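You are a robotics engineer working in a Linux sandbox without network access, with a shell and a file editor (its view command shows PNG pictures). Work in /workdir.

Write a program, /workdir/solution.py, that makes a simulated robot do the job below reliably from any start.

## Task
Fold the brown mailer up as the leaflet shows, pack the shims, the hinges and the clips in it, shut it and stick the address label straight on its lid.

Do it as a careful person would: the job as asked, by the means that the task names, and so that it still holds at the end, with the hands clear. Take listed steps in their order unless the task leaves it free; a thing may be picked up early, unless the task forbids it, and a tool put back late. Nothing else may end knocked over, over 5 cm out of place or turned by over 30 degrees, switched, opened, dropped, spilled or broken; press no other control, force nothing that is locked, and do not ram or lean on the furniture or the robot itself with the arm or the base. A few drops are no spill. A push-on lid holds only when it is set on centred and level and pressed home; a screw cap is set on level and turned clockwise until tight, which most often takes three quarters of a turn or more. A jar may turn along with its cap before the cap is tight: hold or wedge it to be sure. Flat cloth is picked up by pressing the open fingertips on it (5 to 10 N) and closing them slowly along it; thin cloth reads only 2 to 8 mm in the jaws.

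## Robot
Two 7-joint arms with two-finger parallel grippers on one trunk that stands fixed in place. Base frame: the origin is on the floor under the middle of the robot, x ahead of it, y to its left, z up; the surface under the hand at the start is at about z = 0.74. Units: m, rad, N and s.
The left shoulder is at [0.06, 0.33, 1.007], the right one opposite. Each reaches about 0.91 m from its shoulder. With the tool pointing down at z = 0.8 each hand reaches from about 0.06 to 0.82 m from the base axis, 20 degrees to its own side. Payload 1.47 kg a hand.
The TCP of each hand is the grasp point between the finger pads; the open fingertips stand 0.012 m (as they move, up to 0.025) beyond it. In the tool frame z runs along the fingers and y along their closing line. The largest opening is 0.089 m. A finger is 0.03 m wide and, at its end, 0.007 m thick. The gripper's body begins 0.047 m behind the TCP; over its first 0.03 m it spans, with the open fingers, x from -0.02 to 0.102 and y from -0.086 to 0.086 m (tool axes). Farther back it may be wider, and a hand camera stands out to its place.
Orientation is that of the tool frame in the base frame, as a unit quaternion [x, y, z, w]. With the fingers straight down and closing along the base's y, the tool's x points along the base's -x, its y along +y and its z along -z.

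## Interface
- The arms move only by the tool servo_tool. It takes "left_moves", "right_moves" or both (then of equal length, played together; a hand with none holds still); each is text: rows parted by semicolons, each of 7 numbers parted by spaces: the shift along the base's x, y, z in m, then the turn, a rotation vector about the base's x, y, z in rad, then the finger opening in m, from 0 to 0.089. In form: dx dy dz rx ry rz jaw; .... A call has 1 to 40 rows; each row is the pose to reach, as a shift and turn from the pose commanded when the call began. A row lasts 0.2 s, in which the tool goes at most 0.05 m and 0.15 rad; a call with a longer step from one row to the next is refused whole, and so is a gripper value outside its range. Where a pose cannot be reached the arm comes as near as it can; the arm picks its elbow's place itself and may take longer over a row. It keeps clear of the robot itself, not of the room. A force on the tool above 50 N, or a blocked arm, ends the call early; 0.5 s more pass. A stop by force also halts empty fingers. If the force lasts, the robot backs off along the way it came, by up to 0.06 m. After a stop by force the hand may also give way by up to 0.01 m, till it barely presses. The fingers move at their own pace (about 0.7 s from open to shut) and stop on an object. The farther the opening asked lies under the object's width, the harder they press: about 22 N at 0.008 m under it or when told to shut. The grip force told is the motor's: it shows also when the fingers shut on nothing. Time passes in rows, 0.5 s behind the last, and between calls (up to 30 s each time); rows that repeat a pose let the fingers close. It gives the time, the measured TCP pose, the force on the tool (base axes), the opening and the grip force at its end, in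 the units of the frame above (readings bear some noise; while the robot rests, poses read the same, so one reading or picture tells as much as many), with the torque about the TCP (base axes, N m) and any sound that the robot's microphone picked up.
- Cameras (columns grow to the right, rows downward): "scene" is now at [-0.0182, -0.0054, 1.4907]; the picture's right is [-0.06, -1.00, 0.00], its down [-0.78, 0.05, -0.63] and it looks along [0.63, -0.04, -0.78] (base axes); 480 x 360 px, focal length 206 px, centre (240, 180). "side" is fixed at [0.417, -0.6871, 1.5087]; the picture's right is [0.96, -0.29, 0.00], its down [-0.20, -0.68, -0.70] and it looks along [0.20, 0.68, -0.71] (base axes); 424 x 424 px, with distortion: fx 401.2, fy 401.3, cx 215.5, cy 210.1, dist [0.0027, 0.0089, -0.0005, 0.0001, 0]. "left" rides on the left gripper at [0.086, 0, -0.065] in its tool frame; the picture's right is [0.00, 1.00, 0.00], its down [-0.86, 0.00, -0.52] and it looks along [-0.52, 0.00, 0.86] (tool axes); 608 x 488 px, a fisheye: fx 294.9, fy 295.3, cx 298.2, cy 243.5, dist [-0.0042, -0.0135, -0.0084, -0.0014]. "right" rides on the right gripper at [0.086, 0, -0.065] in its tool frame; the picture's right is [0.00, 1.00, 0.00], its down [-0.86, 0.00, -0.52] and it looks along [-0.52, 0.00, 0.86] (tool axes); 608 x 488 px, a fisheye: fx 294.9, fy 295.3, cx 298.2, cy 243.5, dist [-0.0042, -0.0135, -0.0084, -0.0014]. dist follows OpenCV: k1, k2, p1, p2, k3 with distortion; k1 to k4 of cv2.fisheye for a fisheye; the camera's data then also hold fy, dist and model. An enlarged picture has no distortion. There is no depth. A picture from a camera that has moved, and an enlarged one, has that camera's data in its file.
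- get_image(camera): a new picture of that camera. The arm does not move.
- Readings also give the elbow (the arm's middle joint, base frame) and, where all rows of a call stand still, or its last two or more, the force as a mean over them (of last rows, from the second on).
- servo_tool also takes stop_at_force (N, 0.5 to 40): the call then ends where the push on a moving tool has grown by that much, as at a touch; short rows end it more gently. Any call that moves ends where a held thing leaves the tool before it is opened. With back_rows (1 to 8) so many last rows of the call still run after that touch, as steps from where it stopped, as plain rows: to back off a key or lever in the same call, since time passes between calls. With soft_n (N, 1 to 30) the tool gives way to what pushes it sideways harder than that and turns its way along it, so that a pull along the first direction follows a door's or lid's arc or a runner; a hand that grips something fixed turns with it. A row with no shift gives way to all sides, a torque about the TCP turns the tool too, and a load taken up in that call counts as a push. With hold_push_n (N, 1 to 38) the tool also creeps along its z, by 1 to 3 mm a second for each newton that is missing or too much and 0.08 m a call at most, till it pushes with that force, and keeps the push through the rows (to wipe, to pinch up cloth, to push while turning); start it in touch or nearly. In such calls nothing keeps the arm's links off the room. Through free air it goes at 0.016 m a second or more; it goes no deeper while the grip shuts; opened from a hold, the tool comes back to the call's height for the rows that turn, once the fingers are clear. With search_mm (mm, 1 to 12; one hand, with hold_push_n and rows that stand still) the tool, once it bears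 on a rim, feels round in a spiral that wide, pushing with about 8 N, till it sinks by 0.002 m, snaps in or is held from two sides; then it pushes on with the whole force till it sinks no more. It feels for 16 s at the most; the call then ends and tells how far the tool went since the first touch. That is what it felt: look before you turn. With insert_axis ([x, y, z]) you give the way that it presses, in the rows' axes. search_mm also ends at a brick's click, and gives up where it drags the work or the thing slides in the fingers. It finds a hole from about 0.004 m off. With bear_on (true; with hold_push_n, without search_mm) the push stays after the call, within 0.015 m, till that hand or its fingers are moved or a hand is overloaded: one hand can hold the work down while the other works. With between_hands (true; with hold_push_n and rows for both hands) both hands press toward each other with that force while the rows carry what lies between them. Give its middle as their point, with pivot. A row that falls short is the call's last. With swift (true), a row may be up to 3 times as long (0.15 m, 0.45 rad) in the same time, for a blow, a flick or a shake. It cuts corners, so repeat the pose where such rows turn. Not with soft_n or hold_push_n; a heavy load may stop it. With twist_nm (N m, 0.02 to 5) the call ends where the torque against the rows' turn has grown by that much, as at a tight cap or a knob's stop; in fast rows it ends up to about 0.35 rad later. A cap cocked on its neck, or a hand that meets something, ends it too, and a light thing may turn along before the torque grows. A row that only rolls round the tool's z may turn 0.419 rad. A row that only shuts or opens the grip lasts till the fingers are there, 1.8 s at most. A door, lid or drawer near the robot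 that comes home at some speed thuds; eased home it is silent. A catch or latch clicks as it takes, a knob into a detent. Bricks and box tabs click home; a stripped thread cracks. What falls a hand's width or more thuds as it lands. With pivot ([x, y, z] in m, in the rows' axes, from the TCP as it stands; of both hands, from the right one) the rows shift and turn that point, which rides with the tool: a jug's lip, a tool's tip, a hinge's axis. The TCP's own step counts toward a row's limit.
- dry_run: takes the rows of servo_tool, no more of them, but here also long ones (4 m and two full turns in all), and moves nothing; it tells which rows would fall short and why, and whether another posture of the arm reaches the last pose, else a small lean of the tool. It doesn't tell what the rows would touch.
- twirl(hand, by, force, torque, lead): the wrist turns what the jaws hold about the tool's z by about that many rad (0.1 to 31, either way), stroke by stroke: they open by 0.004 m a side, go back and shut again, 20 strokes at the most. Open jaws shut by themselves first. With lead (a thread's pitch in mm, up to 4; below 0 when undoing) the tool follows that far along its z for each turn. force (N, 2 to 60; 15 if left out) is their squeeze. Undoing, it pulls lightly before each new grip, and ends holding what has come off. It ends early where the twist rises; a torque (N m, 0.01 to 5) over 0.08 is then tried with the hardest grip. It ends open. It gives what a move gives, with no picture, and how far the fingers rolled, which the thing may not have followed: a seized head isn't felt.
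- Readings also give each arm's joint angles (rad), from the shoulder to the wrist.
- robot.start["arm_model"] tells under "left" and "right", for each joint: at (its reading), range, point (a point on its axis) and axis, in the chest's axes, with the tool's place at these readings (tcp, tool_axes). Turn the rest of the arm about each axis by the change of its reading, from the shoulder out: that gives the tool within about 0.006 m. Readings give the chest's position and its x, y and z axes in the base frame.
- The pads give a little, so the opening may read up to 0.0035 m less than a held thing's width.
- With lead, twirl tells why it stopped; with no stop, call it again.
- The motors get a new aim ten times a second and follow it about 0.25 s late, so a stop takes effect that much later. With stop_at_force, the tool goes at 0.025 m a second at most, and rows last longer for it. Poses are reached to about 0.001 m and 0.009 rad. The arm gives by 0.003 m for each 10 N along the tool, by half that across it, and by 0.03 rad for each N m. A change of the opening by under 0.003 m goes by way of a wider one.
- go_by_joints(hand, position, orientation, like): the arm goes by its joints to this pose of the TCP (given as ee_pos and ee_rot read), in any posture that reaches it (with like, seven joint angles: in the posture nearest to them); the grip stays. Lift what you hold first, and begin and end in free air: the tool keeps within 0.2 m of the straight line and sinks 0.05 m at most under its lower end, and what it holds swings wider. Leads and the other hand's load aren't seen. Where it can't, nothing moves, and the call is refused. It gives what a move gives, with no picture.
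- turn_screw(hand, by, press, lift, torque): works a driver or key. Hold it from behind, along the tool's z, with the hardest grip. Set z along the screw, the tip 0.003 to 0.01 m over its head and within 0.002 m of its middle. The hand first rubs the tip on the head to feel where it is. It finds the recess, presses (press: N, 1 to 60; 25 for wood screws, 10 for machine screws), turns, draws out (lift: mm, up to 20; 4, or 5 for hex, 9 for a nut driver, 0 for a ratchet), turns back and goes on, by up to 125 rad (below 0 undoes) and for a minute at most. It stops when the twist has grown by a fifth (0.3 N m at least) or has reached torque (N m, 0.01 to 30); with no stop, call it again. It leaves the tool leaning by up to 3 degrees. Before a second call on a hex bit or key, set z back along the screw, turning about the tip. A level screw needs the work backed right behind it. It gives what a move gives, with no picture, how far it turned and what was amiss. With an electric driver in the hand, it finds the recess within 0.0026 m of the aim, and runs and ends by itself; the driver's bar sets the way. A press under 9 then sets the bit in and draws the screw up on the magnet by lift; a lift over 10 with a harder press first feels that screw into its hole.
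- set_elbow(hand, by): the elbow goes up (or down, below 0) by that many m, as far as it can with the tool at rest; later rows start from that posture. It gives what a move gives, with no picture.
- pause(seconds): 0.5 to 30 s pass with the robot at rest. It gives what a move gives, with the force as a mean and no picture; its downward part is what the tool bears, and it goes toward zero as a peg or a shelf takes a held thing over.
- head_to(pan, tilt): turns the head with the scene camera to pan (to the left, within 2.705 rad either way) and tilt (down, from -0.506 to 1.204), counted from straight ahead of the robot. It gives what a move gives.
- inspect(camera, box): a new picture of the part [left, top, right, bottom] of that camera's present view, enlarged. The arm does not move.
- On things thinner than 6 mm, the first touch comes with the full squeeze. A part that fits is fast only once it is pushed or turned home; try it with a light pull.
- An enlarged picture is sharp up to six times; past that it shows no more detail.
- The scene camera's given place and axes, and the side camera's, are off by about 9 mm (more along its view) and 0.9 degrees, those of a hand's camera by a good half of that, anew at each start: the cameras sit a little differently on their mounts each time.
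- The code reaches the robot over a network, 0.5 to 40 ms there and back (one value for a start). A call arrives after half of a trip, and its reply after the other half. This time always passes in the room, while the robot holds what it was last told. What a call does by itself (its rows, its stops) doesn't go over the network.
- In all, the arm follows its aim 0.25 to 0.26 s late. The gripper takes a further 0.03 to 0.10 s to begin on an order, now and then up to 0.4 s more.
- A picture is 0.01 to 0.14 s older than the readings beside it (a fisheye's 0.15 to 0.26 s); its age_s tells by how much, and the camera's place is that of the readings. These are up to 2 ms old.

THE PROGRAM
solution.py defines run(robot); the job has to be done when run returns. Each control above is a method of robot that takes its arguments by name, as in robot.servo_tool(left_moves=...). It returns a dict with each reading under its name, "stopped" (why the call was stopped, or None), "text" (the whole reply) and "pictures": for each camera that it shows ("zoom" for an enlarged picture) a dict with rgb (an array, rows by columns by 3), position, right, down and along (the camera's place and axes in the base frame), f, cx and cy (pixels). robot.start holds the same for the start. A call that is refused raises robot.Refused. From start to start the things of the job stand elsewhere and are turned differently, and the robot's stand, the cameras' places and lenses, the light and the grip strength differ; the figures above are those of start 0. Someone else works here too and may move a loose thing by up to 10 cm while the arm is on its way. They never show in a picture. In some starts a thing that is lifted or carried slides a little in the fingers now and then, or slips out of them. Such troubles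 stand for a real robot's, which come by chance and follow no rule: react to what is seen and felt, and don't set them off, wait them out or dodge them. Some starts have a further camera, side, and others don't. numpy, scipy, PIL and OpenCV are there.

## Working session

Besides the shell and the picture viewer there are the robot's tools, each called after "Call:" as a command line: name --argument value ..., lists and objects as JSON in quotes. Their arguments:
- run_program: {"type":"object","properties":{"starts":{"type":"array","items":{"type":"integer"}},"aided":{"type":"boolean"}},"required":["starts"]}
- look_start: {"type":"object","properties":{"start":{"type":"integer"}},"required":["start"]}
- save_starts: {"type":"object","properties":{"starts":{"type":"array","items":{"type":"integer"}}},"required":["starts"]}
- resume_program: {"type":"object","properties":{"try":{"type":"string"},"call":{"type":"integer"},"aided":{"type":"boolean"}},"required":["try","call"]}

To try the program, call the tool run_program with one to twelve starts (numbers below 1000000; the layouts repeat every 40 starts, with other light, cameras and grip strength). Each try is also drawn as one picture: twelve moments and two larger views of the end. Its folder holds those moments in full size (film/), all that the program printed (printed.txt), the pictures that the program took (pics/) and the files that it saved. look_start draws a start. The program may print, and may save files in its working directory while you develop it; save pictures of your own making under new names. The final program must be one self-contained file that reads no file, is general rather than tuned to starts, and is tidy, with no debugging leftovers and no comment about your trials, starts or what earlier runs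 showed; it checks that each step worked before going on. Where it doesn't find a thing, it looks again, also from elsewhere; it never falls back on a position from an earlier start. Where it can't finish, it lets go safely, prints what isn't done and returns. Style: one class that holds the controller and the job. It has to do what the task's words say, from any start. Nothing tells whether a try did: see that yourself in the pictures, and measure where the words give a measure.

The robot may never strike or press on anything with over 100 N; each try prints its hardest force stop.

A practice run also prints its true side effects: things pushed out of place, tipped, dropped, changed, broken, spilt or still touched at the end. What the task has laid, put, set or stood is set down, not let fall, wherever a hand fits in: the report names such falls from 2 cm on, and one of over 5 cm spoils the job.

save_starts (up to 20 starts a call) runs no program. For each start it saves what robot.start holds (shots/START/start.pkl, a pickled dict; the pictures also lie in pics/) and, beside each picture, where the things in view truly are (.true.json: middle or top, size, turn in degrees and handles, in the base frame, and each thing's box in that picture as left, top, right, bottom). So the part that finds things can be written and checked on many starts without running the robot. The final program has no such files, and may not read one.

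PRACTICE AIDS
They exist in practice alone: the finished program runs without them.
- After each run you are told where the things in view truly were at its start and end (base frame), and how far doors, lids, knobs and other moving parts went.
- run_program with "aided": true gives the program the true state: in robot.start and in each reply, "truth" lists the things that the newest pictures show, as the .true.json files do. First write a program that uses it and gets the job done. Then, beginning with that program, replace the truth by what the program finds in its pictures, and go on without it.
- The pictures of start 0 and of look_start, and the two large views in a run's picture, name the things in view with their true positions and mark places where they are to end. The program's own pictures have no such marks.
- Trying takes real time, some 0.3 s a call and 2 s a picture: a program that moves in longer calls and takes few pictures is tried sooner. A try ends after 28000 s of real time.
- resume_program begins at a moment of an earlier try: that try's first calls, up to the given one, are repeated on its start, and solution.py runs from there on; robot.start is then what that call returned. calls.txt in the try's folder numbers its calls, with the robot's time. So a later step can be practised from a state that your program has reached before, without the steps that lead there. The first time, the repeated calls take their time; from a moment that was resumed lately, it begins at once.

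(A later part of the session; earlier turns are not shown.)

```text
truly, parts that move: brown mailer right front ear turns from 90 (shut) to 0 (open) degrees: -0 at the start, -30.4 to 171.8 on the way, 89.5 at the end; brown mailer front wall turns from 90 (shut) to 0 (open) degrees: 0 at the start, -0.2 to 151.4 on the way, 90.3 at the end; brown mailer right outer wall turns from 90 (shut) to 0 (open) degrees: -0 at the start, -0 to 90.3 on the way, 89.9 at the end; brown mailer right wall top turns from 90 (shut) to 0 (open) degrees: 0 at the start, -0.4 to 79.6 on the way, 69.2 at the end; brown mailer right inner wall turns from 90 (shut) to 0 (open) degrees: 0 at the start, -0.4 to 109.5 on the way, 109.3 at the end; brown mailer left front ear turns from 90 (shut) to 0 (open) degrees: -0 at the start, -13.8 to 171.2 on the way, 89.3 at the end; brown mailer left inner wall turns from 90 (shut) to 0 (open) degrees: 0 at the start, -0.1 to 0.4 on the way, 0.3 at the end; brown mailer right back ear turns from 90 (shut) to 0 (open) degrees: 0 at the start, -22.4 to 167.4 on the way, 89.5 at the end
FAIL ['fold', 'pack', 'shut', 'label'] a side does not roll in

start 44: the program ran to its end; ended at 340 s after 231 calls; force stops 0; side effects: parcel left front ear is still touched; parcel left back ear is still touched; parcel right side is still touched; parcel right roll is still touched; parcel right inner is still touched; picture: runs/082_start44/film.png
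truly, at the start (base frame, m): brown mailer middle [0.555, -0.03, 0.741], turned -60.0 degrees; shims middle [0.818, 0.312, 0.748], turned -10.0 degrees; brown mailer inside top [0.559, -0.028, 0.743], turned -60.0 degrees; hinges middle [0.503, 0.256, 0.748], turned 14.0 degrees; clips middle [0.699, 0.327, 0.748], turned 106.0 degrees; address label middle [0.69, -0.441, 0.815], turned -97.0 degrees; brown mailer front wall middle [0.476, -0.075, 0.741], turned to 0.0 degrees (shut 90.0, open 0.0); brown mailer right front ear middle [0.536, -0.178, 0.741], turned to -0.0 degrees (shut 90.0, open 0.0); brown mailer left inner wall middle [0.45, 0.155, 0.741], turned to 0.0 degrees (shut 90.0, open 0.0); brown mailer left front ear middle [0.418, 0.03, 0.741], turned to -0.0 degrees (shut 90.0, open 0.0); brown mailer left wall top middle [0.47, 0.121, 0.741], turned to 0.0 degrees (shut 90.0, open 0.0); brown mailer right outer wall middle [0.622, -0.147, 0.741], turned to -0.0 degrees (shut 90.0, open 0.0); brown mailer left outer wall middle [0.489, 0.087, 0.741], turned to -0.0 degrees (shut 90.0, open 0.0); brown mailer right wall top middle [0.641, -0.181, 0.741], turned to 0.0 degrees (shut 90.0, open 0.0); brown mailer right inner wall middle [0.66, -0.215, 0.741], turned to 0.0 degrees (shut 90.0, open 0.0); brown mailer left back ear middle [0.575, 0.119, 0.741], turned to 0.0 degrees (shut 90.0, open 0.0)
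truly, at the end (base frame, m): brown mailer middle [0.527, 0.0, 0.741], turned -92.0 degrees; shims middle [0.74, 0.434, 0.748], turned -44.0 degrees; brown mailer inside top [0.531, 0.0, 0.743], turned -92.0 degrees; hinges middle [0.503, 0.375, 0.748], turned 1.0 degrees; clips middle [0.699, 0.327, 0.748], turned 106.0 degrees; address label middle [0.69, -0.441, 0.815], turned -97.0 degrees; brown mailer right outer wall middle [0.523, -0.098, 0.778], turned to 90.0 degrees (shut 90.0, open 0.0); brown mailer right inner wall middle [0.523, -0.092, 0.78], turned to 108.0 degrees (shut 90.0, open 0.0); brown mailer left front ear middle [0.5, 0.096, 0.776], turned to 89.7 degrees (shut 90.0, open 0.0); brown mailer right front ear middle [0.493, -0.094, 0.776], turned to 89.5 degrees (shut 90.0, open 0.0); brown mailer right back ear middle [0.553, -0.096, 0.776], turned to 89.5 degrees (shut 90.0, open 0.0); brown mailer left back ear middle [0.56, 0.094, 0.776], turned to 89.6 degrees (shut 90.0, open 0.0); brown mailer right wall top middle [0.523, -0.095, 0.815], turned to 72.1 degrees (shut 90.0, open 0.0); brown mailer left outer wall middle [0.532, 0.134, 0.742], turned to 0.6 degrees (shut 90.0, open 0.0); brown mailer left wall top middle [0.533, 0.174, 0.742], turned to -0.5 degrees (shut 90.0, open 0.0); brown mailer front wall middle [0.472, 0.002, 0.777], turned to 91.1 degrees (shut 90.0, open 0.0)
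truly, parts that move: brown mailer front wall turns from 90 (shut) to 0 (open) degrees: 0 at the start, -0.1 to 150.5 on the way, 91.1 at the end; brown mailer right front ear turns from 90 (shut) to 0 (open) degrees: -0 at the start, -30.4 to 171 on the way, 89.5 at the end; brown mailer left inner wall turns from 90 (shut) to 0 (open) degrees: 0 at the start, 0 to 0.5 on the way, 0.4 at the end; brown mailer left front ear turns from 90 (shut) to 0 (open) degrees: -0 at the start, -12.9 to 169.8 on the way, 89.7 at the end; brown mailer left wall top turns from 90 (shut) to 0 (open) degrees: 0 at the start, -0.5 to 0.1 on the way, -0.5 at the end; brown mailer right outer wall turns from 90 (shut) to 0 (open) degrees: -0 at the start, -0.4 to 90.3 on the way, 90 at the end; brown mailer left outer wall turns from 90 (shut) to 0 (open) degrees: -0 at the start, -0 to 2.4 on the way, 0.6 at the end; brown mailer right wall top turns from 90 (shut) to 0 (open) degrees: 0 at the start, -0.5 to 97.7 on the way, 72.1 at the end
FAIL ['fold', 'pack', 'shut', 'label'] the tabs do not click home

start 46: the program ran to its end; ended at 217 s after 146 calls; force stops 2, the hardest at 50 N; side effects: parcel left inner is still touched; parcel label feed is still touched; picture: runs/082_start46/film.png
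truly, at the start (base frame, m): brown mailer middle [0.554, -0.075, 0.741], turned -103.0 degrees; shims middle [0.497, 0.394, 0.748], turned -39.0 degrees; brown mailer inside top [0.558, -0.076, 0.743], turned -103.0 degrees; hinges middle [0.767, 0.313, 0.748], turned 130.0 degrees; clips middle [0.534, 0.286, 0.748], turned -175.0 degrees; address label middle [0.624, -0.383, 0.815], turned -55.0 degrees; brown mailer front wall middle [0.466, -0.054, 0.741], turned to 0.0 degrees (shut 90.0, open 0.0); brown mailer right front ear middle [0.439, -0.17, 0.741], turned to -0.0 degrees (shut 90.0, open 0.0); brown mailer right outer wall middle [0.523, -0.206, 0.741], turned to -0.0 degrees (shut 90.0, open 0.0); brown mailer left front ear middle [0.495, 0.063, 0.741], turned to -0.0 degrees (shut 90.0, open 0.0); brown mailer right wall top middle [0.514, -0.244, 0.741], turned to 0.0 degrees (shut 90.0, open 0.0); brown mailer right inner wall middle [0.505, -0.281, 0.741], turned to 0.0 degrees (shut 90.0, open 0.0); brown mailer back wall middle [0.644, -0.096, 0.741], turned to -0.0 degrees (shut 90.0, open 0.0); brown mailer left inner wall middle [0.604, 0.132, 0.741], turned to 0.0 degrees (shut 90.0, open 0.0); brown mailer right back ear middle [0.614, -0.212, 0.741], turned to 0.0 degrees (shut 90.0, open 0.0); brown mailer left wall top middle [0.595, 0.094, 0.741], turned to 0.0 degrees (shut 90.0, open 0.0)
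truly, at the end (base frame, m): brown mailer middle [0.497, -0.008, 0.742], turned -90.0 degrees; shims middle [0.497, 0.394, 0.748], turned -39.0 degrees; brown mailer inside top [0.501, -0.008, 0.743], turned -90.0 degrees; hinges middle [0.767, 0.313, 0.748], turned 130.0 degrees; clips middle [0.619, 0.378, 0.748], turned 90.0 degrees; address label middle [0.624, -0.383, 0.815], turned -56.0 degrees; brown mailer left inner wall middle [0.496, 0.204, 0.741], turned to 0.1 degrees (shut 90.0, open 0.0); brown mailer left wall top middle [0.497, 0.166, 0.741], turned to -0.1 degrees (shut 90.0, open 0.0); brown mailer left outer wall middle [0.497, 0.126, 0.742], turned to -0.0 degrees (shut 90.0, open 0.0); brown mailer right lid wing middle [0.609, -0.122, 0.854], turned to 0.2 degrees (shut 90.0, open 0.0); brown mailer left front ear middle [0.459, 0.087, 0.78], turned to 89.5 degrees (shut 90.0, open 0.0); brown mailer left back ear middle [0.546, 0.09, 0.783], turned to 82.9 degrees (shut 90.0, open 0.0); brown mailer right back ear middle [0.572, -0.127, 0.77], turned to -10.2 degrees (shut 90.0, open 0.0); label feeder middle [0.663, -0.356, 0.777], turned -56.0 degrees; brown mailer right inner wall middle [0.497, -0.221, 0.742], turned to 0.3 degrees (shut 90.0, open 0.0); brown mailer right wall top middle [0.497, -0.182, 0.742], turned to -0.4 degrees (shut 90.0, open 0.0)
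truly, parts that move: brown mailer front wall turns from 90 (shut) to 0 (open) degrees: 0 at the start, -0.1 to 151.7 on the way, 78.9 at the end; brown mailer right front ear turns from 90 (shut) to 0 (open) degrees: -0 at the start, -34.7 to 1 on the way, -15.7 at the end; brown mailer right outer wall turns from 90 (shut) to 0 (open) degrees: -0 at the start, -0.1 to 2.5 on the way, 0 at the end; brown mailer left front ear turns from 90 (shut) to 0 (open) degrees: -0 at the start, -15.7 to 171.1 on the way, 89.5 at the end; brown mailer right wall top turns from 90 (shut) to 0 (open) degrees: 0 at the start, -0.7 to 0 on the way, -0.4 at the end; brown mailer right inner wall turns from 90 (shut) to 0 (open) degrees: 0 at the start, -0.5 to 0.5 on the way, 0.3 at the end; brown mailer back wall turns from 90 (shut) to 0 (open) degrees: -0 at the start, -0 to 148 on the way, 63 at the end; brown mailer left inner wall turns from 90 (shut) to 0 (open) degrees: 0 at the start, 0 to 0.1 on the way, 0.1 at the end
FAIL ['fold', 'pack', 'shut', 'label'] a move was cut short: stopped in row 13 (right hand): the force on the tool passed its limit at 50 N

start 47: the program ran to its end; ended at 174 s after 128 calls; force stops 1, the hardest at 50 N; side effects: parcel right inner is still touched; picture: runs/082_start47/film.png
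truly, at the start (base frame, m): brown mailer middle [0.465, 0.026, 0.741], turned -74.0 degrees; shims middle [0.402, 0.338, 0.748], turned 99.0 degrees; brown mailer inside top [0.469, 0.027, 0.743], turned -74.0 degrees; hinges middle [0.651, 0.27, 0.748], turned -13.0 degrees; clips middle [0.507, 0.476, 0.748], turned 147.0 degrees; address label middle [0.441, -0.369, 0.815], turned -125.0 degrees; brown mailer right outer wall middle [0.504, -0.103, 0.741], turned to -0.0 degrees (shut 90.0, open 0.0); brown mailer right front ear middle [0.413, -0.114, 0.741], turned to -0.0 degrees (shut 90.0, open 0.0); brown mailer front wall middle [0.378, 0.0, 0.741], turned to 0.0 degrees (shut 90.0, open 0.0); brown mailer right wall top middle [0.515, -0.141, 0.741], turned to 0.0 degrees (shut 90.0, open 0.0); brown mailer left inner wall middle [0.405, 0.23, 0.741], turned to 0.0 degrees (shut 90.0, open 0.0); brown mailer right back ear middle [0.586, -0.063, 0.741], turned to 0.0 degrees (shut 90.0, open 0.0); brown mailer back wall middle [0.553, 0.052, 0.741], turned to -0.0 degrees (shut 90.0, open 0.0); brown mailer left wall top middle [0.416, 0.193, 0.741], turned to 0.0 degrees (shut 90.0, open 0.0); brown mailer right inner wall middle [0.526, -0.178, 0.741], turned to 0.0 degrees (shut 90.0, open 0.0); brown mailer left outer wall middle [0.427, 0.155, 0.741], turned to -0.0 degrees (shut 90.0, open 0.0)
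truly, at the end (base frame, m): brown mailer middle [0.495, 0.028, 0.741], turned -85.0 degrees; shims middle [0.395, 0.413, 0.748], turned 180.0 degrees; brown mailer inside top [0.499, 0.028, 0.743], turned -85.0 degrees; hinges middle [0.686, 0.335, 0.748], turned -45.0 degrees; clips middle [0.507, 0.476, 0.748], turned 147.0 degrees; address label middle [0.441, -0.369, 0.815], turned -125.0 degrees; brown mailer right inner wall middle [0.512, -0.184, 0.742], turned to 0.3 degrees (shut 90.0, open 0.0); brown mailer right wall top middle [0.509, -0.145, 0.742], turned to -0.3 degrees (shut 90.0, open 0.0); brown mailer right outer wall middle [0.505, -0.106, 0.742], turned to 0.0 degrees (shut 90.0, open 0.0); brown mailer right front ear middle [0.417, -0.098, 0.754], turned to 0.9 degrees (shut 90.0, open 0.0); brown mailer front wall middle [0.406, 0.021, 0.754], turned to 19.9 degrees (shut 90.0, open 0.0); brown mailer right back ear middle [0.58, -0.085, 0.77], turned to -6.6 degrees (shut 90.0, open 0.0); brown mailer right lid wing middle [0.622, -0.076, 0.85], turned to 0.1 degrees (shut 90.0, open 0.0); brown mailer left front ear middle [0.398, 0.14, 0.753], turned to -0.0 degrees (shut 90.0, open 0.0); label feeder middle [0.48, -0.397, 0.777], turned -125.0 degrees; brown mailer back wall middle [0.568, 0.034, 0.773], turned to 59.5 degrees (shut 90.0, open 0.0)
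truly, parts that move: brown mailer right outer wall turns from 90 (shut) to 0 (open) degrees: -0 at the start, -0 to 2.5 on the way, 0 at the end; brown mailer right front ear turns from 90 (shut) to 0 (open) degrees: -0 at the start, -0.2 to 0.9 on the way, 0.9 at the end; brown mailer front wall turns from 90 (shut) to 0 (open) degrees: 0 at the start, 0 to 53.4 on the way, 19.9 at the end; brown mailer right wall top turns from 90 (shut) to 0 (open) degrees: 0 at the start, -0.5 to 0 on the way, -0.3 at the end; brown mailer left inner wall turns from 90 (shut) to 0 (open) degrees: 0 at the start, -0.1 to 0 on the way, -0.1 at the end; brown mailer right back ear turns from 90 (shut) to 0 (open) degrees: 0 at the start, -15.7 to 0.1 on the way, -6.6 at the end; brown mailer back wall turns from 90 (shut) to 0 (open) degrees: -0 at the start, -0 to 146 on the way, 59.5 at the end; brown mailer left wall top turns from 90 (shut) to 0 (open) degrees: 0 at the start, 0 to 0 on the way, -0 at the end
FAIL ['fold', 'pack', 'shut', 'label'] a move was cut short: stopped in row 17 (left hand): the force on the tool passed its limit at 50 N

start 53: the program ran to its end; ended at 590 s after 386 calls; force stops 0; side effects: none; picture: runs/082_start53/film.png
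truly, at the start (base frame, m): brown mailer middle [0.459, -0.137, 0.741], turned -117.0 degrees; shims middle [0.424, 0.265, 0.748], turned 26.0 degrees; brown mailer inside top [0.462, -0.139, 0.743], turned -117.0 degrees; hinges middle [0.657, 0.103, 0.748], turned -30.0 degrees; clips middle [0.62, 0.246, 0.748], turned -165.0 degrees; address label middle [0.392, -0.488, 0.815], turned -98.0 degrees; brown mailer left inner wall middle [0.555, 0.052, 0.741], turned to 0.0 degrees (shut 90.0, open 0.0); brown mailer left front ear middle [0.433, 0.01, 0.741], turned to -0.0 degrees (shut 90.0, open 0.0); brown mailer left wall top middle [0.538, 0.018, 0.741], turned to 0.0 degrees (shut 90.0, open 0.0); brown mailer left outer wall middle [0.52, -0.017, 0.741], turned to -0.0 degrees (shut 90.0, open 0.0); brown mailer right outer wall middle [0.397, -0.257, 0.741], turned to -0.0 degrees (shut 90.0, open 0.0); brown mailer right front ear middle [0.324, -0.203, 0.741], turned to -0.0 degrees (shut 90.0, open 0.0); brown mailer right wall top middle [0.38, -0.292, 0.741], turned to 0.0 degrees (shut 90.0, open 0.0); brown mailer front wall middle [0.377, -0.096, 0.741], turned to 0.0 degrees (shut 90.0, open 0.0); brown mailer right back ear middle [0.484, -0.285, 0.741], turned to 0.0 degrees (shut 90.0, open 0.0); brown mailer back wall middle [0.54, -0.179, 0.741], turned to -0.0 degrees (shut 90.0, open 0.0)
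truly, at the end (base frame, m): brown mailer middle [0.505, -0.014, 0.741], turned -112.0 degrees; shims middle [0.509, -0.015, 0.751], turned -111.0 degrees; brown mailer inside top [0.508, -0.016, 0.743], turned -112.0 degrees; hinges middle [0.508, -0.016, 0.767], turned -111.0 degrees; clips middle [0.508, -0.014, 0.783], turned 69.0 degrees; address label middle [0.392, -0.488, 0.815], turned -98.0 degrees; brown mailer right wall top middle [0.469, -0.102, 0.814], turned to 86.8 degrees (shut 90.0, open 0.0); brown mailer right lid wing middle [0.467, -0.093, 0.823], turned to 88.6 degrees (shut 90.0, open 0.0); brown mailer right outer wall middle [0.468, -0.105, 0.778], turned to 89.6 degrees (shut 90.0, open 0.0); brown mailer right inner wall middle [0.47, -0.099, 0.778], turned to 92.7 degrees (shut 90.0, open 0.0); brown mailer right back ear middle [0.497, -0.113, 0.776], turned to 89.5 degrees (shut 90.0, open 0.0); brown mailer right front ear middle [0.441, -0.091, 0.776], turned to 89.5 degrees (shut 90.0, open 0.0); brown mailer left lid wing middle [0.533, 0.069, 0.823], turned to 88.7 degrees (shut 90.0, open 0.0); brown mailer left wall top middle [0.54, 0.074, 0.813], turned to 91.4 degrees (shut 90.0, open 0.0); brown mailer tuck flap middle [0.446, 0.01, 0.866], turned to 55.6 degrees (shut 90.0, open 0.0); brown mailer lid middle [0.514, -0.018, 0.845], turned to 52.7 degrees (shut 90.0, open 0.0)
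truly, parts that move: brown mailer left inner wall turns from 90 (shut) to 0 (open) degrees: 0 at the start, -0.1 to 109.7 on the way, 88 at the end; brown mailer left front ear turns from 90 (shut) to 0 (open) degrees: -0 at the start, -11.7 to 170.7 on the way, 89.5 at the end; brown mailer left wall top turns from 90 (shut) to 0 (open) degrees: 0 at the start, -0.4 to 98 on the way, 91.4 at the end; brown mailer left outer wall turns from 90 (shut) to 0 (open) degrees: -0 at the start, -0 to 90.3 on the way, 89.6 at the end; brown mailer right outer wall turns from 90 (shut) to 0 (open) degrees: -0 at the start, -0.1 to 90.3 on the way, 89.6 at the end; brown mailer right front ear turns from 90 (shut) to 0 (open) degrees: -0 at the start, -28 to 171.7 on the way, 89.5 at the end; brown mailer right wall top turns from 90 (shut) to 0 (open) degrees: 0 at the start, -0.5 to 93.8 on the way, 86.8 at the end; brown mailer front wall turns from 90 (shut) to 0 (open) degrees: 0 at the start, -0.4 to 150.2 on the way, 91.1 at the end
FAIL ['shut', 'label'] the lid does not stay shut

start 57: the program ran to its end; ended at 525 s after 342 calls; force stops 0; side effects: none; picture: runs/082_start57/film.png
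truly, at the start (base frame, m): brown mailer middle [0.572, 0.043, 0.741], turned -93.0 degrees; shims middle [0.584, 0.37, 0.748], turned -164.0 degrees; brown mailer inside top [0.576, 0.043, 0.743], turned -93.0 degrees; hinges middle [0.718, 0.308, 0.748], turned 107.0 degrees; clips middle [0.794, 0.443, 0.748], turned 155.0 degrees; address label middle [0.516, -0.32, 0.815], turned -89.0 degrees; brown mailer right front ear middle [0.476, -0.072, 0.741], turned to -0.0 degrees (shut 90.0, open 0.0); brown mailer right wall top middle [0.564, -0.13, 0.741], turned to 0.0 degrees (shut 90.0, open 0.0); brown mailer right outer wall middle [0.566, -0.091, 0.741], turned to -0.0 degrees (shut 90.0, open 0.0); brown mailer right inner wall middle [0.562, -0.169, 0.741], turned to 0.0 degrees (shut 90.0, open 0.0); brown mailer front wall middle [0.481, 0.048, 0.741], turned to 0.0 degrees (shut 90.0, open 0.0); label feeder middle [0.564, -0.319, 0.777], turned -89.0 degrees; brown mailer right back ear middle [0.656, -0.081, 0.741], turned to 0.0 degrees (shut 90.0, open 0.0); brown mailer left front ear middle [0.488, 0.167, 0.741], turned to -0.0 degrees (shut 90.0, open 0.0); brown mailer back wall middle [0.664, 0.039, 0.741], turned to -0.0 degrees (shut 90.0, open 0.0); brown mailer left inner wall middle [0.583, 0.256, 0.741], turned to 0.0 degrees (shut 90.0, open 0.0)
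truly, at the end (base frame, m): brown mailer middle [0.505, 0.089, 0.741], turned -68.0 degrees; shims middle [0.511, 0.091, 0.751], turned 111.0 degrees; brown mailer inside top [0.509, 0.091, 0.743], turned -68.0 degrees; hinges middle [0.509, 0.091, 0.767], turned 111.0 degrees; clips middle [0.512, 0.09, 0.783], turned 112.0 degrees; address label middle [0.516, -0.32, 0.815], turned -89.0 degrees; label feeder middle [0.564, -0.319, 0.777], turned -89.0 degrees; brown mailer left wall top middle [0.47, 0.178, 0.813], turned to 91.3 degrees (shut 90.0, open 0.0); brown mailer left back ear middle [0.498, 0.189, 0.776], turned to 89.5 degrees (shut 90.0, open 0.0); brown mailer left outer wall middle [0.468, 0.181, 0.778], turned to 89.6 degrees (shut 90.0, open 0.0); brown mailer left lid wing middle [0.475, 0.172, 0.785], turned to 89.2 degrees (shut 90.0, open 0.0); brown mailer left inner wall middle [0.471, 0.174, 0.778], turned to 88.1 degrees (shut 90.0, open 0.0); brown mailer left front ear middle [0.438, 0.165, 0.778], turned to 89.5 degrees (shut 90.0, open 0.0); brown mailer lid middle [0.506, 0.09, 0.811], turned to 92.3 degrees (shut 90.0, open 0.0); brown mailer back wall middle [0.556, 0.11, 0.778], turned to 90.1 degrees (shut 90.0, open 0.0); brown mailer tuck flap middle [0.456, 0.07, 0.776], turned to 87.1 degrees (shut 90.0, open 0.0)
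truly, parts that move: brown mailer right front ear turns from 90 (shut) to 0 (open) degrees: -0 at the start, -16.3 to 166.3 on the way, 89.5 at the end; brown mailer right wall top turns from 90 (shut) to 0 (open) degrees: 0 at the start, -0.4 to 94.2 on the way, 82.4 at the end; brown mailer right outer wall turns from 90 (shut) to 0 (open) degrees: -0 at the start, -0 to 90.3 on the way, 89.7 at the end; brown mailer right inner wall turns from 90 (shut) to 0 (open) degrees: 0 at the start, -0.2 to 109.4 on the way, 97 at the end; brown mailer front wall turns from 90 (shut) to 0 (open) degrees: 0 at the start, -0.5 to 146.4 on the way, 85.5 at the end; brown mailer right back ear turns from 90 (shut) to 0 (open) degrees: 0 at the start, -22.8 to 166.3 on the way, 89.5 at the end; brown mailer left front ear turns from 90 (shut) to 0 (open) degrees: -0 at the start, -6.7 to 168.9 on the way, 89.5 at the end; brown mailer back wall turns from 90 (shut) to 0 (open) degrees: -0 at the start, -0 to 148 on the way, 90.1 at the end
FAIL ['label'] a move was cut short: stopped in row 12 (right hand): the arm was blocked; the commanded pose is now

start 73: the program ran to its end; ended at 575 s after 379 calls; force stops 0; side effects: none; picture: runs/082_start73/film.png
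truly, at the start (base frame, m): brown mailer middle [0.598, -0.147, 0.741], turned -31.0 degrees; shims middle [0.686, 0.364, 0.748], turned -122.0 degrees; brown mailer inside top [0.6, -0.144, 0.743], turned -31.0 degrees; hinges middle [0.539, 0.182, 0.748], turned 92.0 degrees; clips middle [0.637, 0.195, 0.748], turned -22.0 degrees; address label middle [0.534, -0.422, 0.815], turned -95.0 degrees; brown mailer left front ear middle [0.449, -0.162, 0.741], turned to -0.0 degrees (shut 90.0, open 0.0); brown mailer left outer wall middle [0.483, -0.077, 0.741], turned to -0.0 degrees (shut 90.0, open 0.0); brown mailer left wall top middle [0.449, -0.057, 0.741], turned to -0.0 degrees (shut 90.0, open 0.0); brown mailer left inner wall middle [0.416, -0.037, 0.741], turned to -0.0 degrees (shut 90.0, open 0.0); brown mailer front wall middle [0.55, -0.225, 0.741], turned to 0.0 degrees (shut 90.0, open 0.0); brown mailer left back ear middle [0.543, -0.008, 0.741], turned to 0.0 degrees (shut 90.0, open 0.0); brown mailer back wall middle [0.646, -0.069, 0.741], turned to -0.0 degrees (shut 90.0, open 0.0); brown mailer right front ear middle [0.653, -0.287, 0.741], turned to -0.0 degrees (shut 90.0, open 0.0); brown mailer left lid wing middle [0.595, 0.066, 0.741], turned to 0.0 degrees (shut 90.0, open 0.0); label feeder middle [0.581, -0.427, 0.777], turned -95.0 degrees
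truly, at the end (base frame, m): brown mailer middle [0.509, 0.004, 0.741], turned -112.0 degrees; shims middle [0.517, 0.003, 0.751], turned -112.0 degrees; brown mailer inside top [0.513, 0.003, 0.743], turned -112.0 degrees; hinges middle [0.517, 0.001, 0.767], turned 69.0 degrees; clips middle [0.512, -0.001, 0.783], turned -111.0 degrees; address label middle [0.534, -0.422, 0.815], turned -95.0 degrees; brown mailer right wall top middle [0.474, -0.084, 0.814], turned to 84.6 degrees (shut 90.0, open 0.0); brown mailer right lid wing middle [0.473, -0.074, 0.824], turned to 91.5 degrees (shut 90.0, open 0.0); brown mailer right outer wall middle [0.472, -0.087, 0.778], turned to 89.7 degrees (shut 90.0, open 0.0); brown mailer right inner wall middle [0.475, -0.081, 0.779], turned to 94.8 degrees (shut 90.0, open 0.0); brown mailer right back ear middle [0.502, -0.095, 0.776], turned to 89.5 degrees (shut 90.0, open 0.0); brown mailer right front ear middle [0.446, -0.073, 0.776], turned to 89.5 degrees (shut 90.0, open 0.0); brown mailer left lid wing middle [0.537, 0.087, 0.824], turned to 89.0 degrees (shut 90.0, open 0.0); brown mailer left wall top middle [0.545, 0.092, 0.813], turned to 91.3 degrees (shut 90.0, open 0.0); brown mailer left front ear middle [0.517, 0.104, 0.776], turned to 89.5 degrees (shut 90.0, open 0.0); brown mailer tuck flap middle [0.451, 0.028, 0.866], turned to 56.8 degrees (shut 90.0, open 0.0)
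truly, parts that move: brown mailer left front ear turns from 90 (shut) to 0 (open) degrees: -0 at the start, -11.7 to 166.5 on the way, 89.5 at the end; brown mailer left outer wall turns from 90 (shut) to 0 (open) degrees: -0 at the start, -0 to 90.3 on the way, 89.6 at the end; brown mailer left wall top turns from 90 (shut) to 0 (open) degrees: -0 at the start, -0.5 to 97.9 on the way, 91.3 at the end; brown mailer left inner wall turns from 90 (shut) to 0 (open) degrees: -0 at the start, -0.2 to 108.9 on the way, 88.1 at the end; brown mailer front wall turns from 90 (shut) to 0 (open) degrees: 0 at the start, -1.5 to 149.9 on the way, 91.1 at the end; brown mailer left back ear turns from 90 (shut) to 0 (open) degrees: 0 at the start, -22.2 to 167.7 on the way, 89.5 at the end; brown mailer back wall turns from 90 (shut) to 0 (open) degrees: -0 at the start, -0 to 147.9 on the way, 91.1 at the end; brown mailer right front ear turns from 90 (shut) to 0 (open) degrees: -0 at the start, -27.9 to 171.9 on the way, 89.5 at the end
FAIL ['shut', 'label'] the lid does not stay shut

start 75: the program ran to its end; ended at 55 s after 42 calls; force stops 0; side effects: none; picture: runs/082_start75/film.png
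truly, at the start (base frame, m): brown mailer middle [0.453, -0.132, 0.741], turned -108.0 degrees; shims middle [0.509, 0.185, 0.748], turned 56.0 degrees; brown mailer inside top [0.457, -0.133, 0.743], turned -108.0 degrees; hinges middle [0.761, 0.027, 0.748], turned -170.0 degrees; clips middle [0.627, 0.085, 0.748], turned 72.0 degrees; address label middle [0.554, -0.652, 0.815], turned -96.0 degrees; brown mailer right inner wall middle [0.388, -0.334, 0.741], turned to 0.0 degrees (shut 90.0, open 0.0); brown mailer right wall top middle [0.4, -0.298, 0.741], turned to 0.0 degrees (shut 90.0, open 0.0); brown mailer right outer wall middle [0.412, -0.26, 0.741], turned to -0.0 degrees (shut 90.0, open 0.0); brown mailer right back ear middle [0.503, -0.274, 0.741], turned to 0.0 degrees (shut 90.0, open 0.0); brown mailer left inner wall middle [0.518, 0.07, 0.741], turned to 0.0 degrees (shut 90.0, open 0.0); brown mailer left wall top middle [0.506, 0.034, 0.741], turned to 0.0 degrees (shut 90.0, open 0.0); brown mailer left front ear middle [0.404, 0.009, 0.741], turned to -0.0 degrees (shut 90.0, open 0.0); brown mailer right front ear middle [0.331, -0.219, 0.741], turned to -0.0 degrees (shut 90.0, open 0.0); brown mailer left outer wall middle [0.494, -0.004, 0.741], turned to -0.0 degrees (shut 90.0, open 0.0); brown mailer right lid wing middle [0.591, -0.296, 0.741], turned to 0.0 degrees (shut 90.0, open 0.0)
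truly, at the end (base frame, m): brown mailer middle [0.453, -0.132, 0.741], turned -108.0 degrees; shims middle [0.508, 0.328, 0.748], turned 180.0 degrees; brown mailer inside top [0.457, -0.133, 0.743], turned -108.0 degrees; hinges middle [0.761, 0.027, 0.748], turned -170.0 degrees; clips middle [0.627, 0.085, 0.748], turned 72.0 degrees; address label middle [0.554, -0.652, 0.815], turned -96.0 degrees; brown mailer left inner wall middle [0.518, 0.07, 0.741], turned to 0.0 degrees (shut 90.0, open 0.0); brown mailer right inner wall middle [0.388, -0.334, 0.741], turned to 0.0 degrees (shut 90.0, open 0.0); brown mailer left wall top middle [0.506, 0.034, 0.741], turned to 0.0 degrees (shut 90.0, open 0.0); brown mailer right wall top middle [0.4, -0.298, 0.741], turned to 0.0 degrees (shut 90.0, open 0.0); brown mailer left outer wall middle [0.494, -0.004, 0.741], turned to -0.0 degrees (shut 90.0, open 0.0); brown mailer left front ear middle [0.404, 0.009, 0.741], turned to -0.0 degrees (shut 90.0, open 0.0); label feeder middle [0.602, -0.657, 0.777], turned -96.0 degrees; brown mailer right outer wall middle [0.412, -0.26, 0.741], turned to -0.0 degrees (shut 90.0, open 0.0); brown mailer right front ear middle [0.331, -0.219, 0.741], turned to -0.0 degrees (shut 90.0, open 0.0)
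truly, parts that move: brown mailer right inner wall turns from 90 (shut) to 0 (open) degrees: 0 at the start, 0 to 0 on the way, 0 at the end; brown mailer right wall top turns from 90 (shut) to 0 (open) degrees: 0 at the start, 0 to 0 on the way, 0 at the end; brown mailer right outer wall turns from 90 (shut) to 0 (open) degrees: -0 at the start, -0 to -0 on the way, -0 at the end; brown mailer right back ear turns from 90 (shut) to 0 (open) degrees: 0 at the start, 0 to 0 on the way, 0 at the end; brown mailer left inner wall turns from 90 (shut) to 0 (open) degrees: 0 at the start, 0 to 0 on the way, 0 at the end; brown mailer left wall top turns from 90 (shut) to 0 (open) degrees: 0 at the start, 0 to 0 on the way, 0 at the end; brown mailer left front ear turns from 90 (shut) to 0 (open) degrees: -0 at the start, -0 to -0 on the way, -0 at the end; brown mailer right front ear turns from 90 (shut) to 0 (open) degrees: -0 at the start, -0 to -0 on the way, -0 at the end
FAIL ['fold', 'pack', 'shut', 'label'] it found no way there; nothing moved
```

```bash
cd /workdir && for s in 41 42 53 57 73; do echo == $s; grep -A12 '## close' runs/082_start$s/log.txt | cut -c1-175; done
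```

```text
== 41
## close call 363
   see tray 1.00 [493, -8, -90] err 0.9 0.2 -0.1
behind t532 r 28.2 161.1 121.5 0 -15 -0 F[0,0,0] J[0.7,1.2,0.0] b(0,-1 y0 t0) tuF=58 li=-37 Rliwi=89 Rin=97
15 t536 r 29.8 34.5 151.5 0 -15 -0 F[0,1,1] J[0.6,1.0,0.1] b(0,-1 y0 t0) li=22 tuF=58 Rliwi=89 Rto=82
creased t538 r 29.8 -14.8 131.7 0 -15 -0 F[0,2,2] J[0.5,0.8,0.2] b(0,-2 y-1 t0) li=49 tuF=58 Rliwi=89 Rto=82 Lliwi=88
back t540 r 31.3 28.4 120.1 0 -15 -0 F[0,2,1] J[0.6,0.9,0.1] b(0,-2 y-1 t0) li=27 Rliwi=89 tuF=58 Rto=82
bent t544 l 8.3 -37.6 102.4 -90 -15 55 F[0,-4,-2] J[-2.2,0.5,1.4] b(0,-4 y-2 t0) li=30 tuF=117 Rliwi=89 Lliwi=88 Rto=82
tuck in t546 l 11.3 -48.3 86.4 -90 -15 55 F[4,-2,-4] J[-2.2,0.5,1.4] b(-2,-33 y-12 t0) tuF=137 li=36 Rliwi=89 Lliwi=88 Rto=82
off t547 r 29.9 -13.8 101.5 0 -15 -0 F[1,2,3] J[0.6,0.8,0.1] b(-7,-44 y-16 t0) li=30 Rliwi=88 tuF=70 Rto=82 Rin=97 Lliwi=88
down t548 r 27.9 -21.8 85.8 -0 -16 -0 F[-1,0,8] J[0.6,0.7,0.1] b(-7,-44 y-16 t0) li=64 Rliwi=89 tuF=70 Rto=82 Rin=97
pressed t550 r 27.5 -24.1 76.1 -0 -16 -1 F[2,-7,20] J[0.7,0.7,0.0] b(-7,-44 y-16 t0) li=85 Rto=82 Rliwi=89 Rin=97 tuF=60
shut t552  b(-7,-44 y-16 t0) tuF=60 li=46 Rliwi=89 Lliwi=89 Rto=82
ajar 0.73 t556  b(-7,-44 y-16 t0) Rliwi=89 Rto=82 Rin=97 li=46 tuF=60 Lliwi=89
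== 42
## close call 307
   see tray 1.00 [499, -2, -91] err 2.3 0.0 -0.1
behind t475 r 30.0 159.3 121.8 0 -15 -0 F[0,-1,1] J[0.3,1.1,0.2] b(0,-0 y0 t0) tuF=60 li=-38 Rliwi=92 Rin=95
15 t478 r 29.4 35.8 152.9 0 -15 -0 F[0,1,0] J[0.3,0.9,0.3] b(0,-0 y0 t0) li=19 tuF=59 Rliwi=92 Rto=84
creased t481 r 31.4 -14.9 130.3 0 -15 -0 F[-1,1,0] J[0.3,0.8,0.3] b(0,-0 y0 t0) li=51 tuF=59 Rliwi=92 Rto=84 Lliwi=88
back t483 r 31.4 28.0 120.4 0 -15 -0 F[0,1,0] J[0.3,0.8,0.3] b(0,-0 y0 t0) li=29 Rliwi=92 tuF=59 Rto=84
bent t487 l 10.0 -38.7 102.9 -90 -15 55 F[-3,-4,-2] J[-2.3,0.5,1.4] b(-1,-4 y-3 t0) tuF=120 li=32 Rliwi=92 Lliwi=88 Rto=84
tuck in t489 l 11.4 -48.7 86.0 -90 -15 55 F[2,-2,-2] J[-2.3,0.6,1.4] b(-2,-26 y-13 t0) tuF=138 li=48 Rliwi=92 Rto=84 Lliwi=88
off t490 r 30.9 -15.6 101.4 0 -15 -0 F[0,2,2] J[0.4,0.7,0.3] b(-2,-27 y-13 t0) li=52 Rliwi=92 Rto=84 tuF=71 Rin=96
down t491 r 29.1 -23.4 83.4 0 -15 -0 F[0,2,4] J[0.4,0.6,0.3] b(-2,-27 y-13 t0) li=78 Rto=84 Rliwi=92 Rin=96 tuF=71
pressed t493 r 28.9 -24.2 76.9 -0 -15 -0 F[4,-5,21] J[0.4,0.6,0.2] b(-2,-27 y-13 t0) li=86 Rto=84 Rliwi=92 Rin=96 tuF=48
shut t495  b(-2,-27 y-13 t0) tuF=56 li=47 Rliwi=92 Rto=84 Lliwi=89 Rin=96
ajar 0.91 t500  b(-2,-27 y-13 t0) Rliwi=92 Rto=84 Rin=96 li=47 tuF=56 Lliwi=89
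== 53
## close call 334
   see tray 0.98 [493, 0, -90] err 1.0 0.4 -0.5
behind t501 r 29.6 159.9 121.9 0 -15 -0 F[0,-1,0] J[0.7,1.2,0.1] b(0,-0 y-1 t0) tuF=59 li=-38 Rliwi=88 Rin=93
15 t504 r 29.7 36.5 152.0 0 -15 -0 F[-1,0,-1] J[0.5,1.0,0.1] b(0,-0 y-1 t0) li=18 tuF=59 Rliwi=88 Rto=87
creased t508 r 29.6 -15.9 132.4 -0 -15 -0 F[0,1,1] J[0.5,0.8,0.2] b(0,-0 y-1 t0) li=50 tuF=59 Rliwi=88 Rto=87 Lliwi=88
back t509 r 29.8 27.4 121.3 0 -15 -0 F[1,1,1] J[0.6,0.9,0.1] b(0,-0 y-1 t0) li=30 Rliwi=88 tuF=58 Rto=87
bent t513 l 9.6 -37.4 104.4 -90 -15 54 F[-2,-4,-2] J[-2.2,0.5,1.4] b(0,-6 y-4 t0) li=30 tuF=121 Rliwi=88 Lliwi=88 Rto=87
tuck in t514 l 10.5 -47.5 88.2 -90 -15 55 F[2,-2,-1] J[-2.3,0.5,1.4] b(-0,-27 y-13 t0) tuF=139 li=48 Rliwi=88 Lliwi=88 Rto=87
off t516 r 28.7 -15.0 101.3 0 -15 -0 F[1,2,3] J[0.6,0.8,0.1] b(-0,-28 y-14 t0) li=52 Rliwi=88 Rto=87 tuF=72 Rin=93
down t517 r 27.6 -23.7 83.4 0 -16 0 F[-3,3,4] J[0.6,0.7,0.1] b(-0,-28 y-14 t0) li=78 Rto=87 Rliwi=89 Rin=93 tuF=71
pressed t519 r 27.9 -24.4 77.0 -0 -16 -1 F[2,-6,21] J[0.6,0.7,0.1] b(-0,-28 y-14 t0) li=86 Rto=87 Rliwi=89 Rin=93 tuF=54
shut t521  b(-0,-28 y-14 t0) tuF=56 li=47 Rliwi=89 Rto=87 Lliwi=89 Rin=93
ajar 0.91 t525  b(-0,-28 y-14 t0) Rliwi=89 Rto=87 Rin=93 li=47 tuF=56 Lliwi=89
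== 57
## close call 318
   see tray 0.99 [517, 89, -81] err 2.9 -0.7 -0.2
behind t488 l 29.5 159.7 123.0 -0 -15 -0 F[0,0,0] J[-0.4,1.0,0.6] b(-1,3 y1 t0) F=86 tuF=59 li=-38 Lliwi=88 Rin=97 Rto=82
15 t492 l 29.1 36.9 148.9 -0 -15 -0 F[-1,1,1] J[-0.2,0.8,0.6] b(-2,1 y2 t0) F=86 li=25 tuF=59 Lliwi=88 Rin=97 Rto=82
creased t495 l 28.8 -17.2 132.8 -0 -15 -0 F[-1,2,2] J[-0.1,0.7,0.6] b(-2,1 y3 t0) F=86 li=50 tuF=59 Lliwi=88 Rin=97 Rliwi=89
back t497 l 29.3 25.5 120.3 -0 -15 -0 F[1,2,0] J[-0.2,0.8,0.6] b(-2,1 y3 t0) F=86 li=32 Lliwi=88 tuF=59 Rin=97
bent t501 r 7.6 -36.6 106.2 -90 -15 55 F[0,-2,2] J[-2.4,0.3,1.5] b(-2,-1 y4 t0) tuF=120 li=43 F=86 Lliwi=88 Rliwi=89 Rto=82
tuck in t502 r 10.8 -49.5 85.1 -90 -15 55 F[1,-3,-1] J[-2.4,0.4,1.5] b(-4,-12 y12 t0) tuF=124 li=59 F=86 Lliwi=89 Rliwi=89 Rto=82
off t504 l 29.0 -16.4 101.7 -0 -15 -0 F[1,2,3] J[-0.2,0.6,0.6] b(-4,-13 y13 t0) li=61 tuF=104 Lliwi=89 F=86
down t505 l 28.4 -25.1 83.5 -0 -15 -0 F[-1,2,3] J[-0.2,0.6,0.6] b(-4,-14 y13 t0) li=81 Lliwi=89 tuF=96 F=86
pressed t507 l 28.3 -24.3 73.4 -0 -15 0 F[4,-5,17] J[-0.2,0.6,0.6] b(-3,-15 y13 t0) li=92 Lliwi=89 tuF=87 F=86
shut t509  b(-3,-15 y13 t0) li=92 F=86 tuF=87 Lliwi=89 Rto=82
ajar 0.00 t514  b(-3,-15 y13 t0) Lliwi=89 li=92 tuF=87 F=86
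== 73
## close call 325
   see tray 0.99 [505, 15, -89] err 2.4 -0.1 -0.1
behind t485 r 27.9 162.4 124.3 0 -15 0 F[0,0,0] J[0.8,1.3,0.1] b(-0,-2 y0 t0) tuF=60 li=-39 Rliwi=92 Rin=95
15 t488 r 27.8 34.8 149.0 0 -16 0 F[1,1,0] J[0.7,1.0,0.1] b(-0,-2 y0 t0) li=17 tuF=60 Rliwi=92 Rto=85
creased t491 r 28.2 -16.1 131.6 0 -16 0 F[0,1,2] J[0.6,0.9,0.1] b(-0,-2 y-1 t0) li=49 tuF=60 Rliwi=92 Rto=85 Lliwi=89
back t493 r 29.1 27.6 120.2 0 -15 0 F[1,1,1] J[0.7,1.0,0.0] b(-0,-2 y-1 t0) li=28 Rliwi=92 tuF=60 Rto=85
bent t497 l 11.9 -34.5 103.9 -90 -15 55 F[-1,-3,-1] J[-2.2,0.8,1.1] b(-1,-9 y-4 t0) li=27 tuF=123 Rliwi=92 Lliwi=89 Rto=85
tuck in t498 l 12.8 -45.6 86.5 -90 -15 55 F[2,-1,-2] J[-2.3,0.9,1.1] b(-3,-36 y-14 t0) tuF=141 li=36 Rliwi=92 Lliwi=89 Rto=85
off t500 r 29.4 -16.3 101.3 0 -15 0 F[1,1,3] J[0.7,0.8,0.0] b(-4,-47 y-14 t0) li=32 Rliwi=92 tuF=73 Rto=85 Rin=95 Lliwi=89
down t501 r 27.4 -24.3 86.2 0 -16 0 F[-1,1,8] J[0.7,0.8,0.0] b(-4,-47 y-14 t0) li=64 tuF=73 Rliwi=92 Rto=85 Rin=95
pressed t503 r 27.4 -25.5 76.6 -0 -16 -0 F[2,-7,18] J[0.8,0.8,-0.0] b(-4,-47 y-14 t0) li=85 Rto=85 Rliwi=92 Rin=95 tuF=61
shut t505  b(-4,-47 y-14 t0) tuF=61 li=45 Lliwi=89 Rliwi=92 Rto=85
ajar 0.59 t509  b(-4,-47 y-14 t0) Rliwi=92 Rto=85 Rin=95 li=45 tuF=61 Lliwi=89
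```

```bash
cd /workdir
W=210; for s in 43 44; do echo == $s; grep -A32 '## fold_sides' runs/082_start$s/log.txt | cut -c1-$W; done
```

```text
== 43
## fold_sides call 191
   see strips 1.00 [513, 42, -86] err 0.2 0.4 -0.5
pinch 3.0 t294 l 96.1 0.2 20.1 -180 -0 6 F[0,0,0] J[-0.8,0.7,-2.1] b(-1,-0 y0 t0) F=81 B=79
bearing t295 l 94.1 0.5 19.8 -180 0 6 F[2,-4,10] J[-0.8,0.7,-2.0] b(-1,1 y0 t0) F=81 B=79
   see strips 0.96 [514, 43, -86] err 0.1 0.1 -0.2
## raise_sider call 200
touch t306 r 250.9 -28.9 0.2 -85 -0 0 F[4,-1,3] J[-0.6,0.7,-0.9] b(1,-0 y0 t0) F=82 B=80
lift 3.3 t308 r 248.6 -30.5 11.1 -86 0 -9 F[3,0,0] J[-0.5,0.9,-1.0] b(-1,-0 y-1 t0) F=82 B=80
up t311 r 209.1 -29.6 84.7 -91 0 0 F[2,1,1] J[-0.4,0.8,-1.0] b(-1,-0 y0 t0) Rin=14 Rto=22 F=82 B=80
half t313 r 103.9 8.6 129.1 -150 -12 5 F[0,-1,0] J[-0.4,0.7,-2.0] b(-1,-0 y-1 t0) Rin=6 Rto=17 Rou=80 F=82 B=80
nearly square t315 l 96.1 -0.8 11.5 -180 -0 7 F[0,3,9] J[-0.9,0.6,-2.0] b(-1,-1 y0 t0) Rin=6 Rto=16 Rou=80
over t317 r 54.4 0.3 84.5 -180 -18 7 F[1,0,2] J[-0.7,0.6,-2.3] b(-2,-3 y0 t0) Rto=66 Rin=14
between t318 r 46.8 1.2 71.1 -180 -11 7 F[-6,-4,24] J[-0.7,0.6,-2.2] b(-2,-3 y0 t0) Rin=23 Rto=69
   ! [] stopped in row 3 (right hand): the held thing left the tool; the comma 
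low w61.0 t320 r 60.3 5.3 33.7 -180 -7 8 F[8,-1,32] J[-0.9,0.6,-2.1] b(-3,-3 y0 t0) Rou=82 Rin=31 Rto=69
   ! [] stopped in row 3 (right hand): the held thing left the tool; the comma 
squeezed w51.4 t322 r 89.0 0.9 21.8 -180 -0 8 F[-6,2,9] J[-0.9,0.8,-2.0] b(2,-5 y-1 t0) Rou=85 Rin=87 Rto=47
rocked w49.5 t324 r 90.4 0.3 21.2 -180 -0 7 F[-2,-1,11] J[-0.9,0.8,-2.0] b(3,-5 y-1 t0) Rou=86 Rto=49
squeezed w47.0 t327 r 91.0 -0.7 15.5 -180 -0 7 F[-6,1,0] J[-0.9,0.8,-2.0] b(5,-6 y-1 t0) Rin=102 LFE=88 LBE=88 Rto=63
rocked w46.0 t329 r 91.5 -1.0 16.2 -180 0 7 F[-4,0,3] J[-0.9,0.8,-2.0] b(6,-5 y-1 t0) Rin=108 LFE=87 LBE=87 Rto=64
squeezed w44.6 t332 r 91.6 -0.8 15.1 -180 0 7 F[-5,1,0] J[-0.9,0.8,-2.0] b(6,-5 y-1 t0) Rin=110 Rto=68
rocked w44.6 t334 r 91.9 -0.5 15.4 -180 0 7 F[-3,0,3] J[-0.9,0.8,-2.0] b(6,-5 y-1 t0) Rin=109 LFE=86 LBE=86 Rto=68
squeezed w44.4 t338 r 91.2 -1.1 15.2 -180 0 7 F[-6,0,2] J[-0.9,0.8,-2.0] b(5,-5 y-1 t0) Rin=109 Rto=69
rocked w44.4 t340 r 92.4 -0.5 15.2 -180 0 7 F[-4,0,1] J[-0.9,0.8,-2.0] b(6,-5 y-1 t0) Rin=109 LFE=86 LBE=86 Rto=69
['guarded:1284', 'work:1180', 'f:1308', 'fold_sides:1129', 'roll_in:833', 'tries:127'] RuntimeError('a side does not roll in')
FAIL t341 l 94.6 -4.0 10.5 -180 -0 6 F[0,-1,1] J[-0.9,0.7,-2.0] b(1,-4 y0 t0) Rin=109 Rto=69
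FAIL t341 r 66.7 1.5 16.0 -180 -4 8 F[1,1,8] J[-0.9,0.7,-2.0] b(1,-4 y0 t0) Rin=109 Rto=69
== 44
## fold_sides call 195
   see strips 1.00 [531, -1, -92] err -0.1 0.7 0.3
pinch 3.1 t302 l 96.1 0.6 20.7 -180 -0 6 F[0,0,0] J[-0.9,0.8,-2.1] b(-0,0 y-0 t0) F=80 B=80
bearing t305 l 95.2 0.6 20.3 -180 -0 6 F[1,2,12] J[-0.9,0.8,-2.1] b(-0,0 y-0 t0) F=81 B=80
   see strips 0.96 [531, 0, -92] err -0.1 0.4 0.3
## raise_sider call 206
touch t316 r 250.3 -27.4 0.3 -86 0 -0 F[5,-2,3] J[-0.5,0.6,-0.9] b(0,0 y-0 t0) F=81 B=80
lift 3.2 t318 r 249.0 -26.5 11.8 -86 1 -9 F[3,0,0] J[-0.5,0.9,-1.0] b(-1,1 y-0 t0) F=81 B=80
up t321 r 209.9 -26.7 85.7 -91 0 0 F[1,0,0] J[-0.3,0.8,-1.1] b(-2,0 y-0 t0) Rin=14 Rto=19 F=82 B=81
half t323 r 104.2 9.5 127.8 -150 -12 5 F[1,0,0] J[-0.3,0.7,-2.0] b(-2,0 y-0 t0) Rin=6 Rto=14 Rou=82 F=82 B=81
nearly square t325 l 96.0 -2.4 11.5 -180 0 7 F[1,3,10] J[-0.9,0.8,-2.1] b(-2,-2 y1 t0) Rin=6 Rto=13 Rou=82
over t327 r 53.6 -2.5 85.6 -180 -18 7 F[1,1,2] J[-0.5,0.5,-2.3] b(-1,-3 y-0 t0) Rto=67 Rin=13
between t328 r 54.8 -0.3 53.2 -180 -10 7 F[-2,1,0] J[-0.7,0.5,-2.2] b(-1,-3 y-0 t0) Rto=98 Rin=24
low w37.7 t329 r 62.4 1.1 10.7 -180 -5 7 F[-2,-1,0] J[-0.8,0.6,-2.1] b(-1,-3 y-0 t0) Rin=59 Rto=98
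squeezed w9.0 t331 r 95.7 0.4 12.2 -180 0 7 F[1,-1,0] J[-0.8,0.7,-2.0] b(1,-4 y1 t0) Rin=111 Rto=69
square t333 l 94.7 -4.3 10.8 -180 -0 6 F[0,-7,20] J[-0.9,0.7,-2.1] b(1,-4 y-0 t1) Rin=111 Rto=69
palm w9.6 c0 t334 r 95.6 -0.3 9.9 -180 -0 8 F[-1,1,8] J[-0.9,0.7,-2.0] b(1,-4 y-0 t0) Rin=111 Rto=69
palm w9.6 c0 t336 r 95.6 -0.7 9.1 -180 -0 7 F[1,1,19] J[-0.9,0.7,-2.0] b(1,-4 y-0 t0) Rin=110 Rto=70
palm w9.0 c0 t337 r 95.6 -0.9 8.8 -180 -0 7 F[0,4,23] J[-0.9,0.7,-2.0] b(1,-4 y-0 t0) Rin=110 Rto=70
palm w9.0 c0 t338 r 95.6 -1.1 8.6 -180 -0 7 F[0,5,28] J[-0.9,0.7,-2.0] b(1,-4 y-0 t0) Rin=110 Rto=70
palm w9.0 c0 t338 r 95.5 -1.3 8.6 -180 -0 7 F[-3,6,31] J[-0.9,0.7,-2.0] b(1,-4 y-0 t0) Rin=109 Rto=71
rolled t340 r 95.7 -2.0 8.5 -180 -0 7 F[0,2,3] J[-0.9,0.7,-2.0] b(1,-4 y-0 t0) Rin=108 Rto=72
['guarded:1284', 'work:1180', 'f:1308', 'fold_sides:1132', 'latch:857'] RuntimeError('the tabs do not click home')
FAIL t340 l 94.7 -4.1 10.5 -180 -0 6 F[-1,-6,19] J[-0.9,0.8,-2.1] b(1,-4 y-0 t0) Rin=108 Rto=72
FAIL t340 r 95.7 -2.0 8.5 -180 -0 7 F[0,2,3] J[-0.9,0.7,-2.0] b(1,-4 y-0 t0) Rin=108 Rto=72
```

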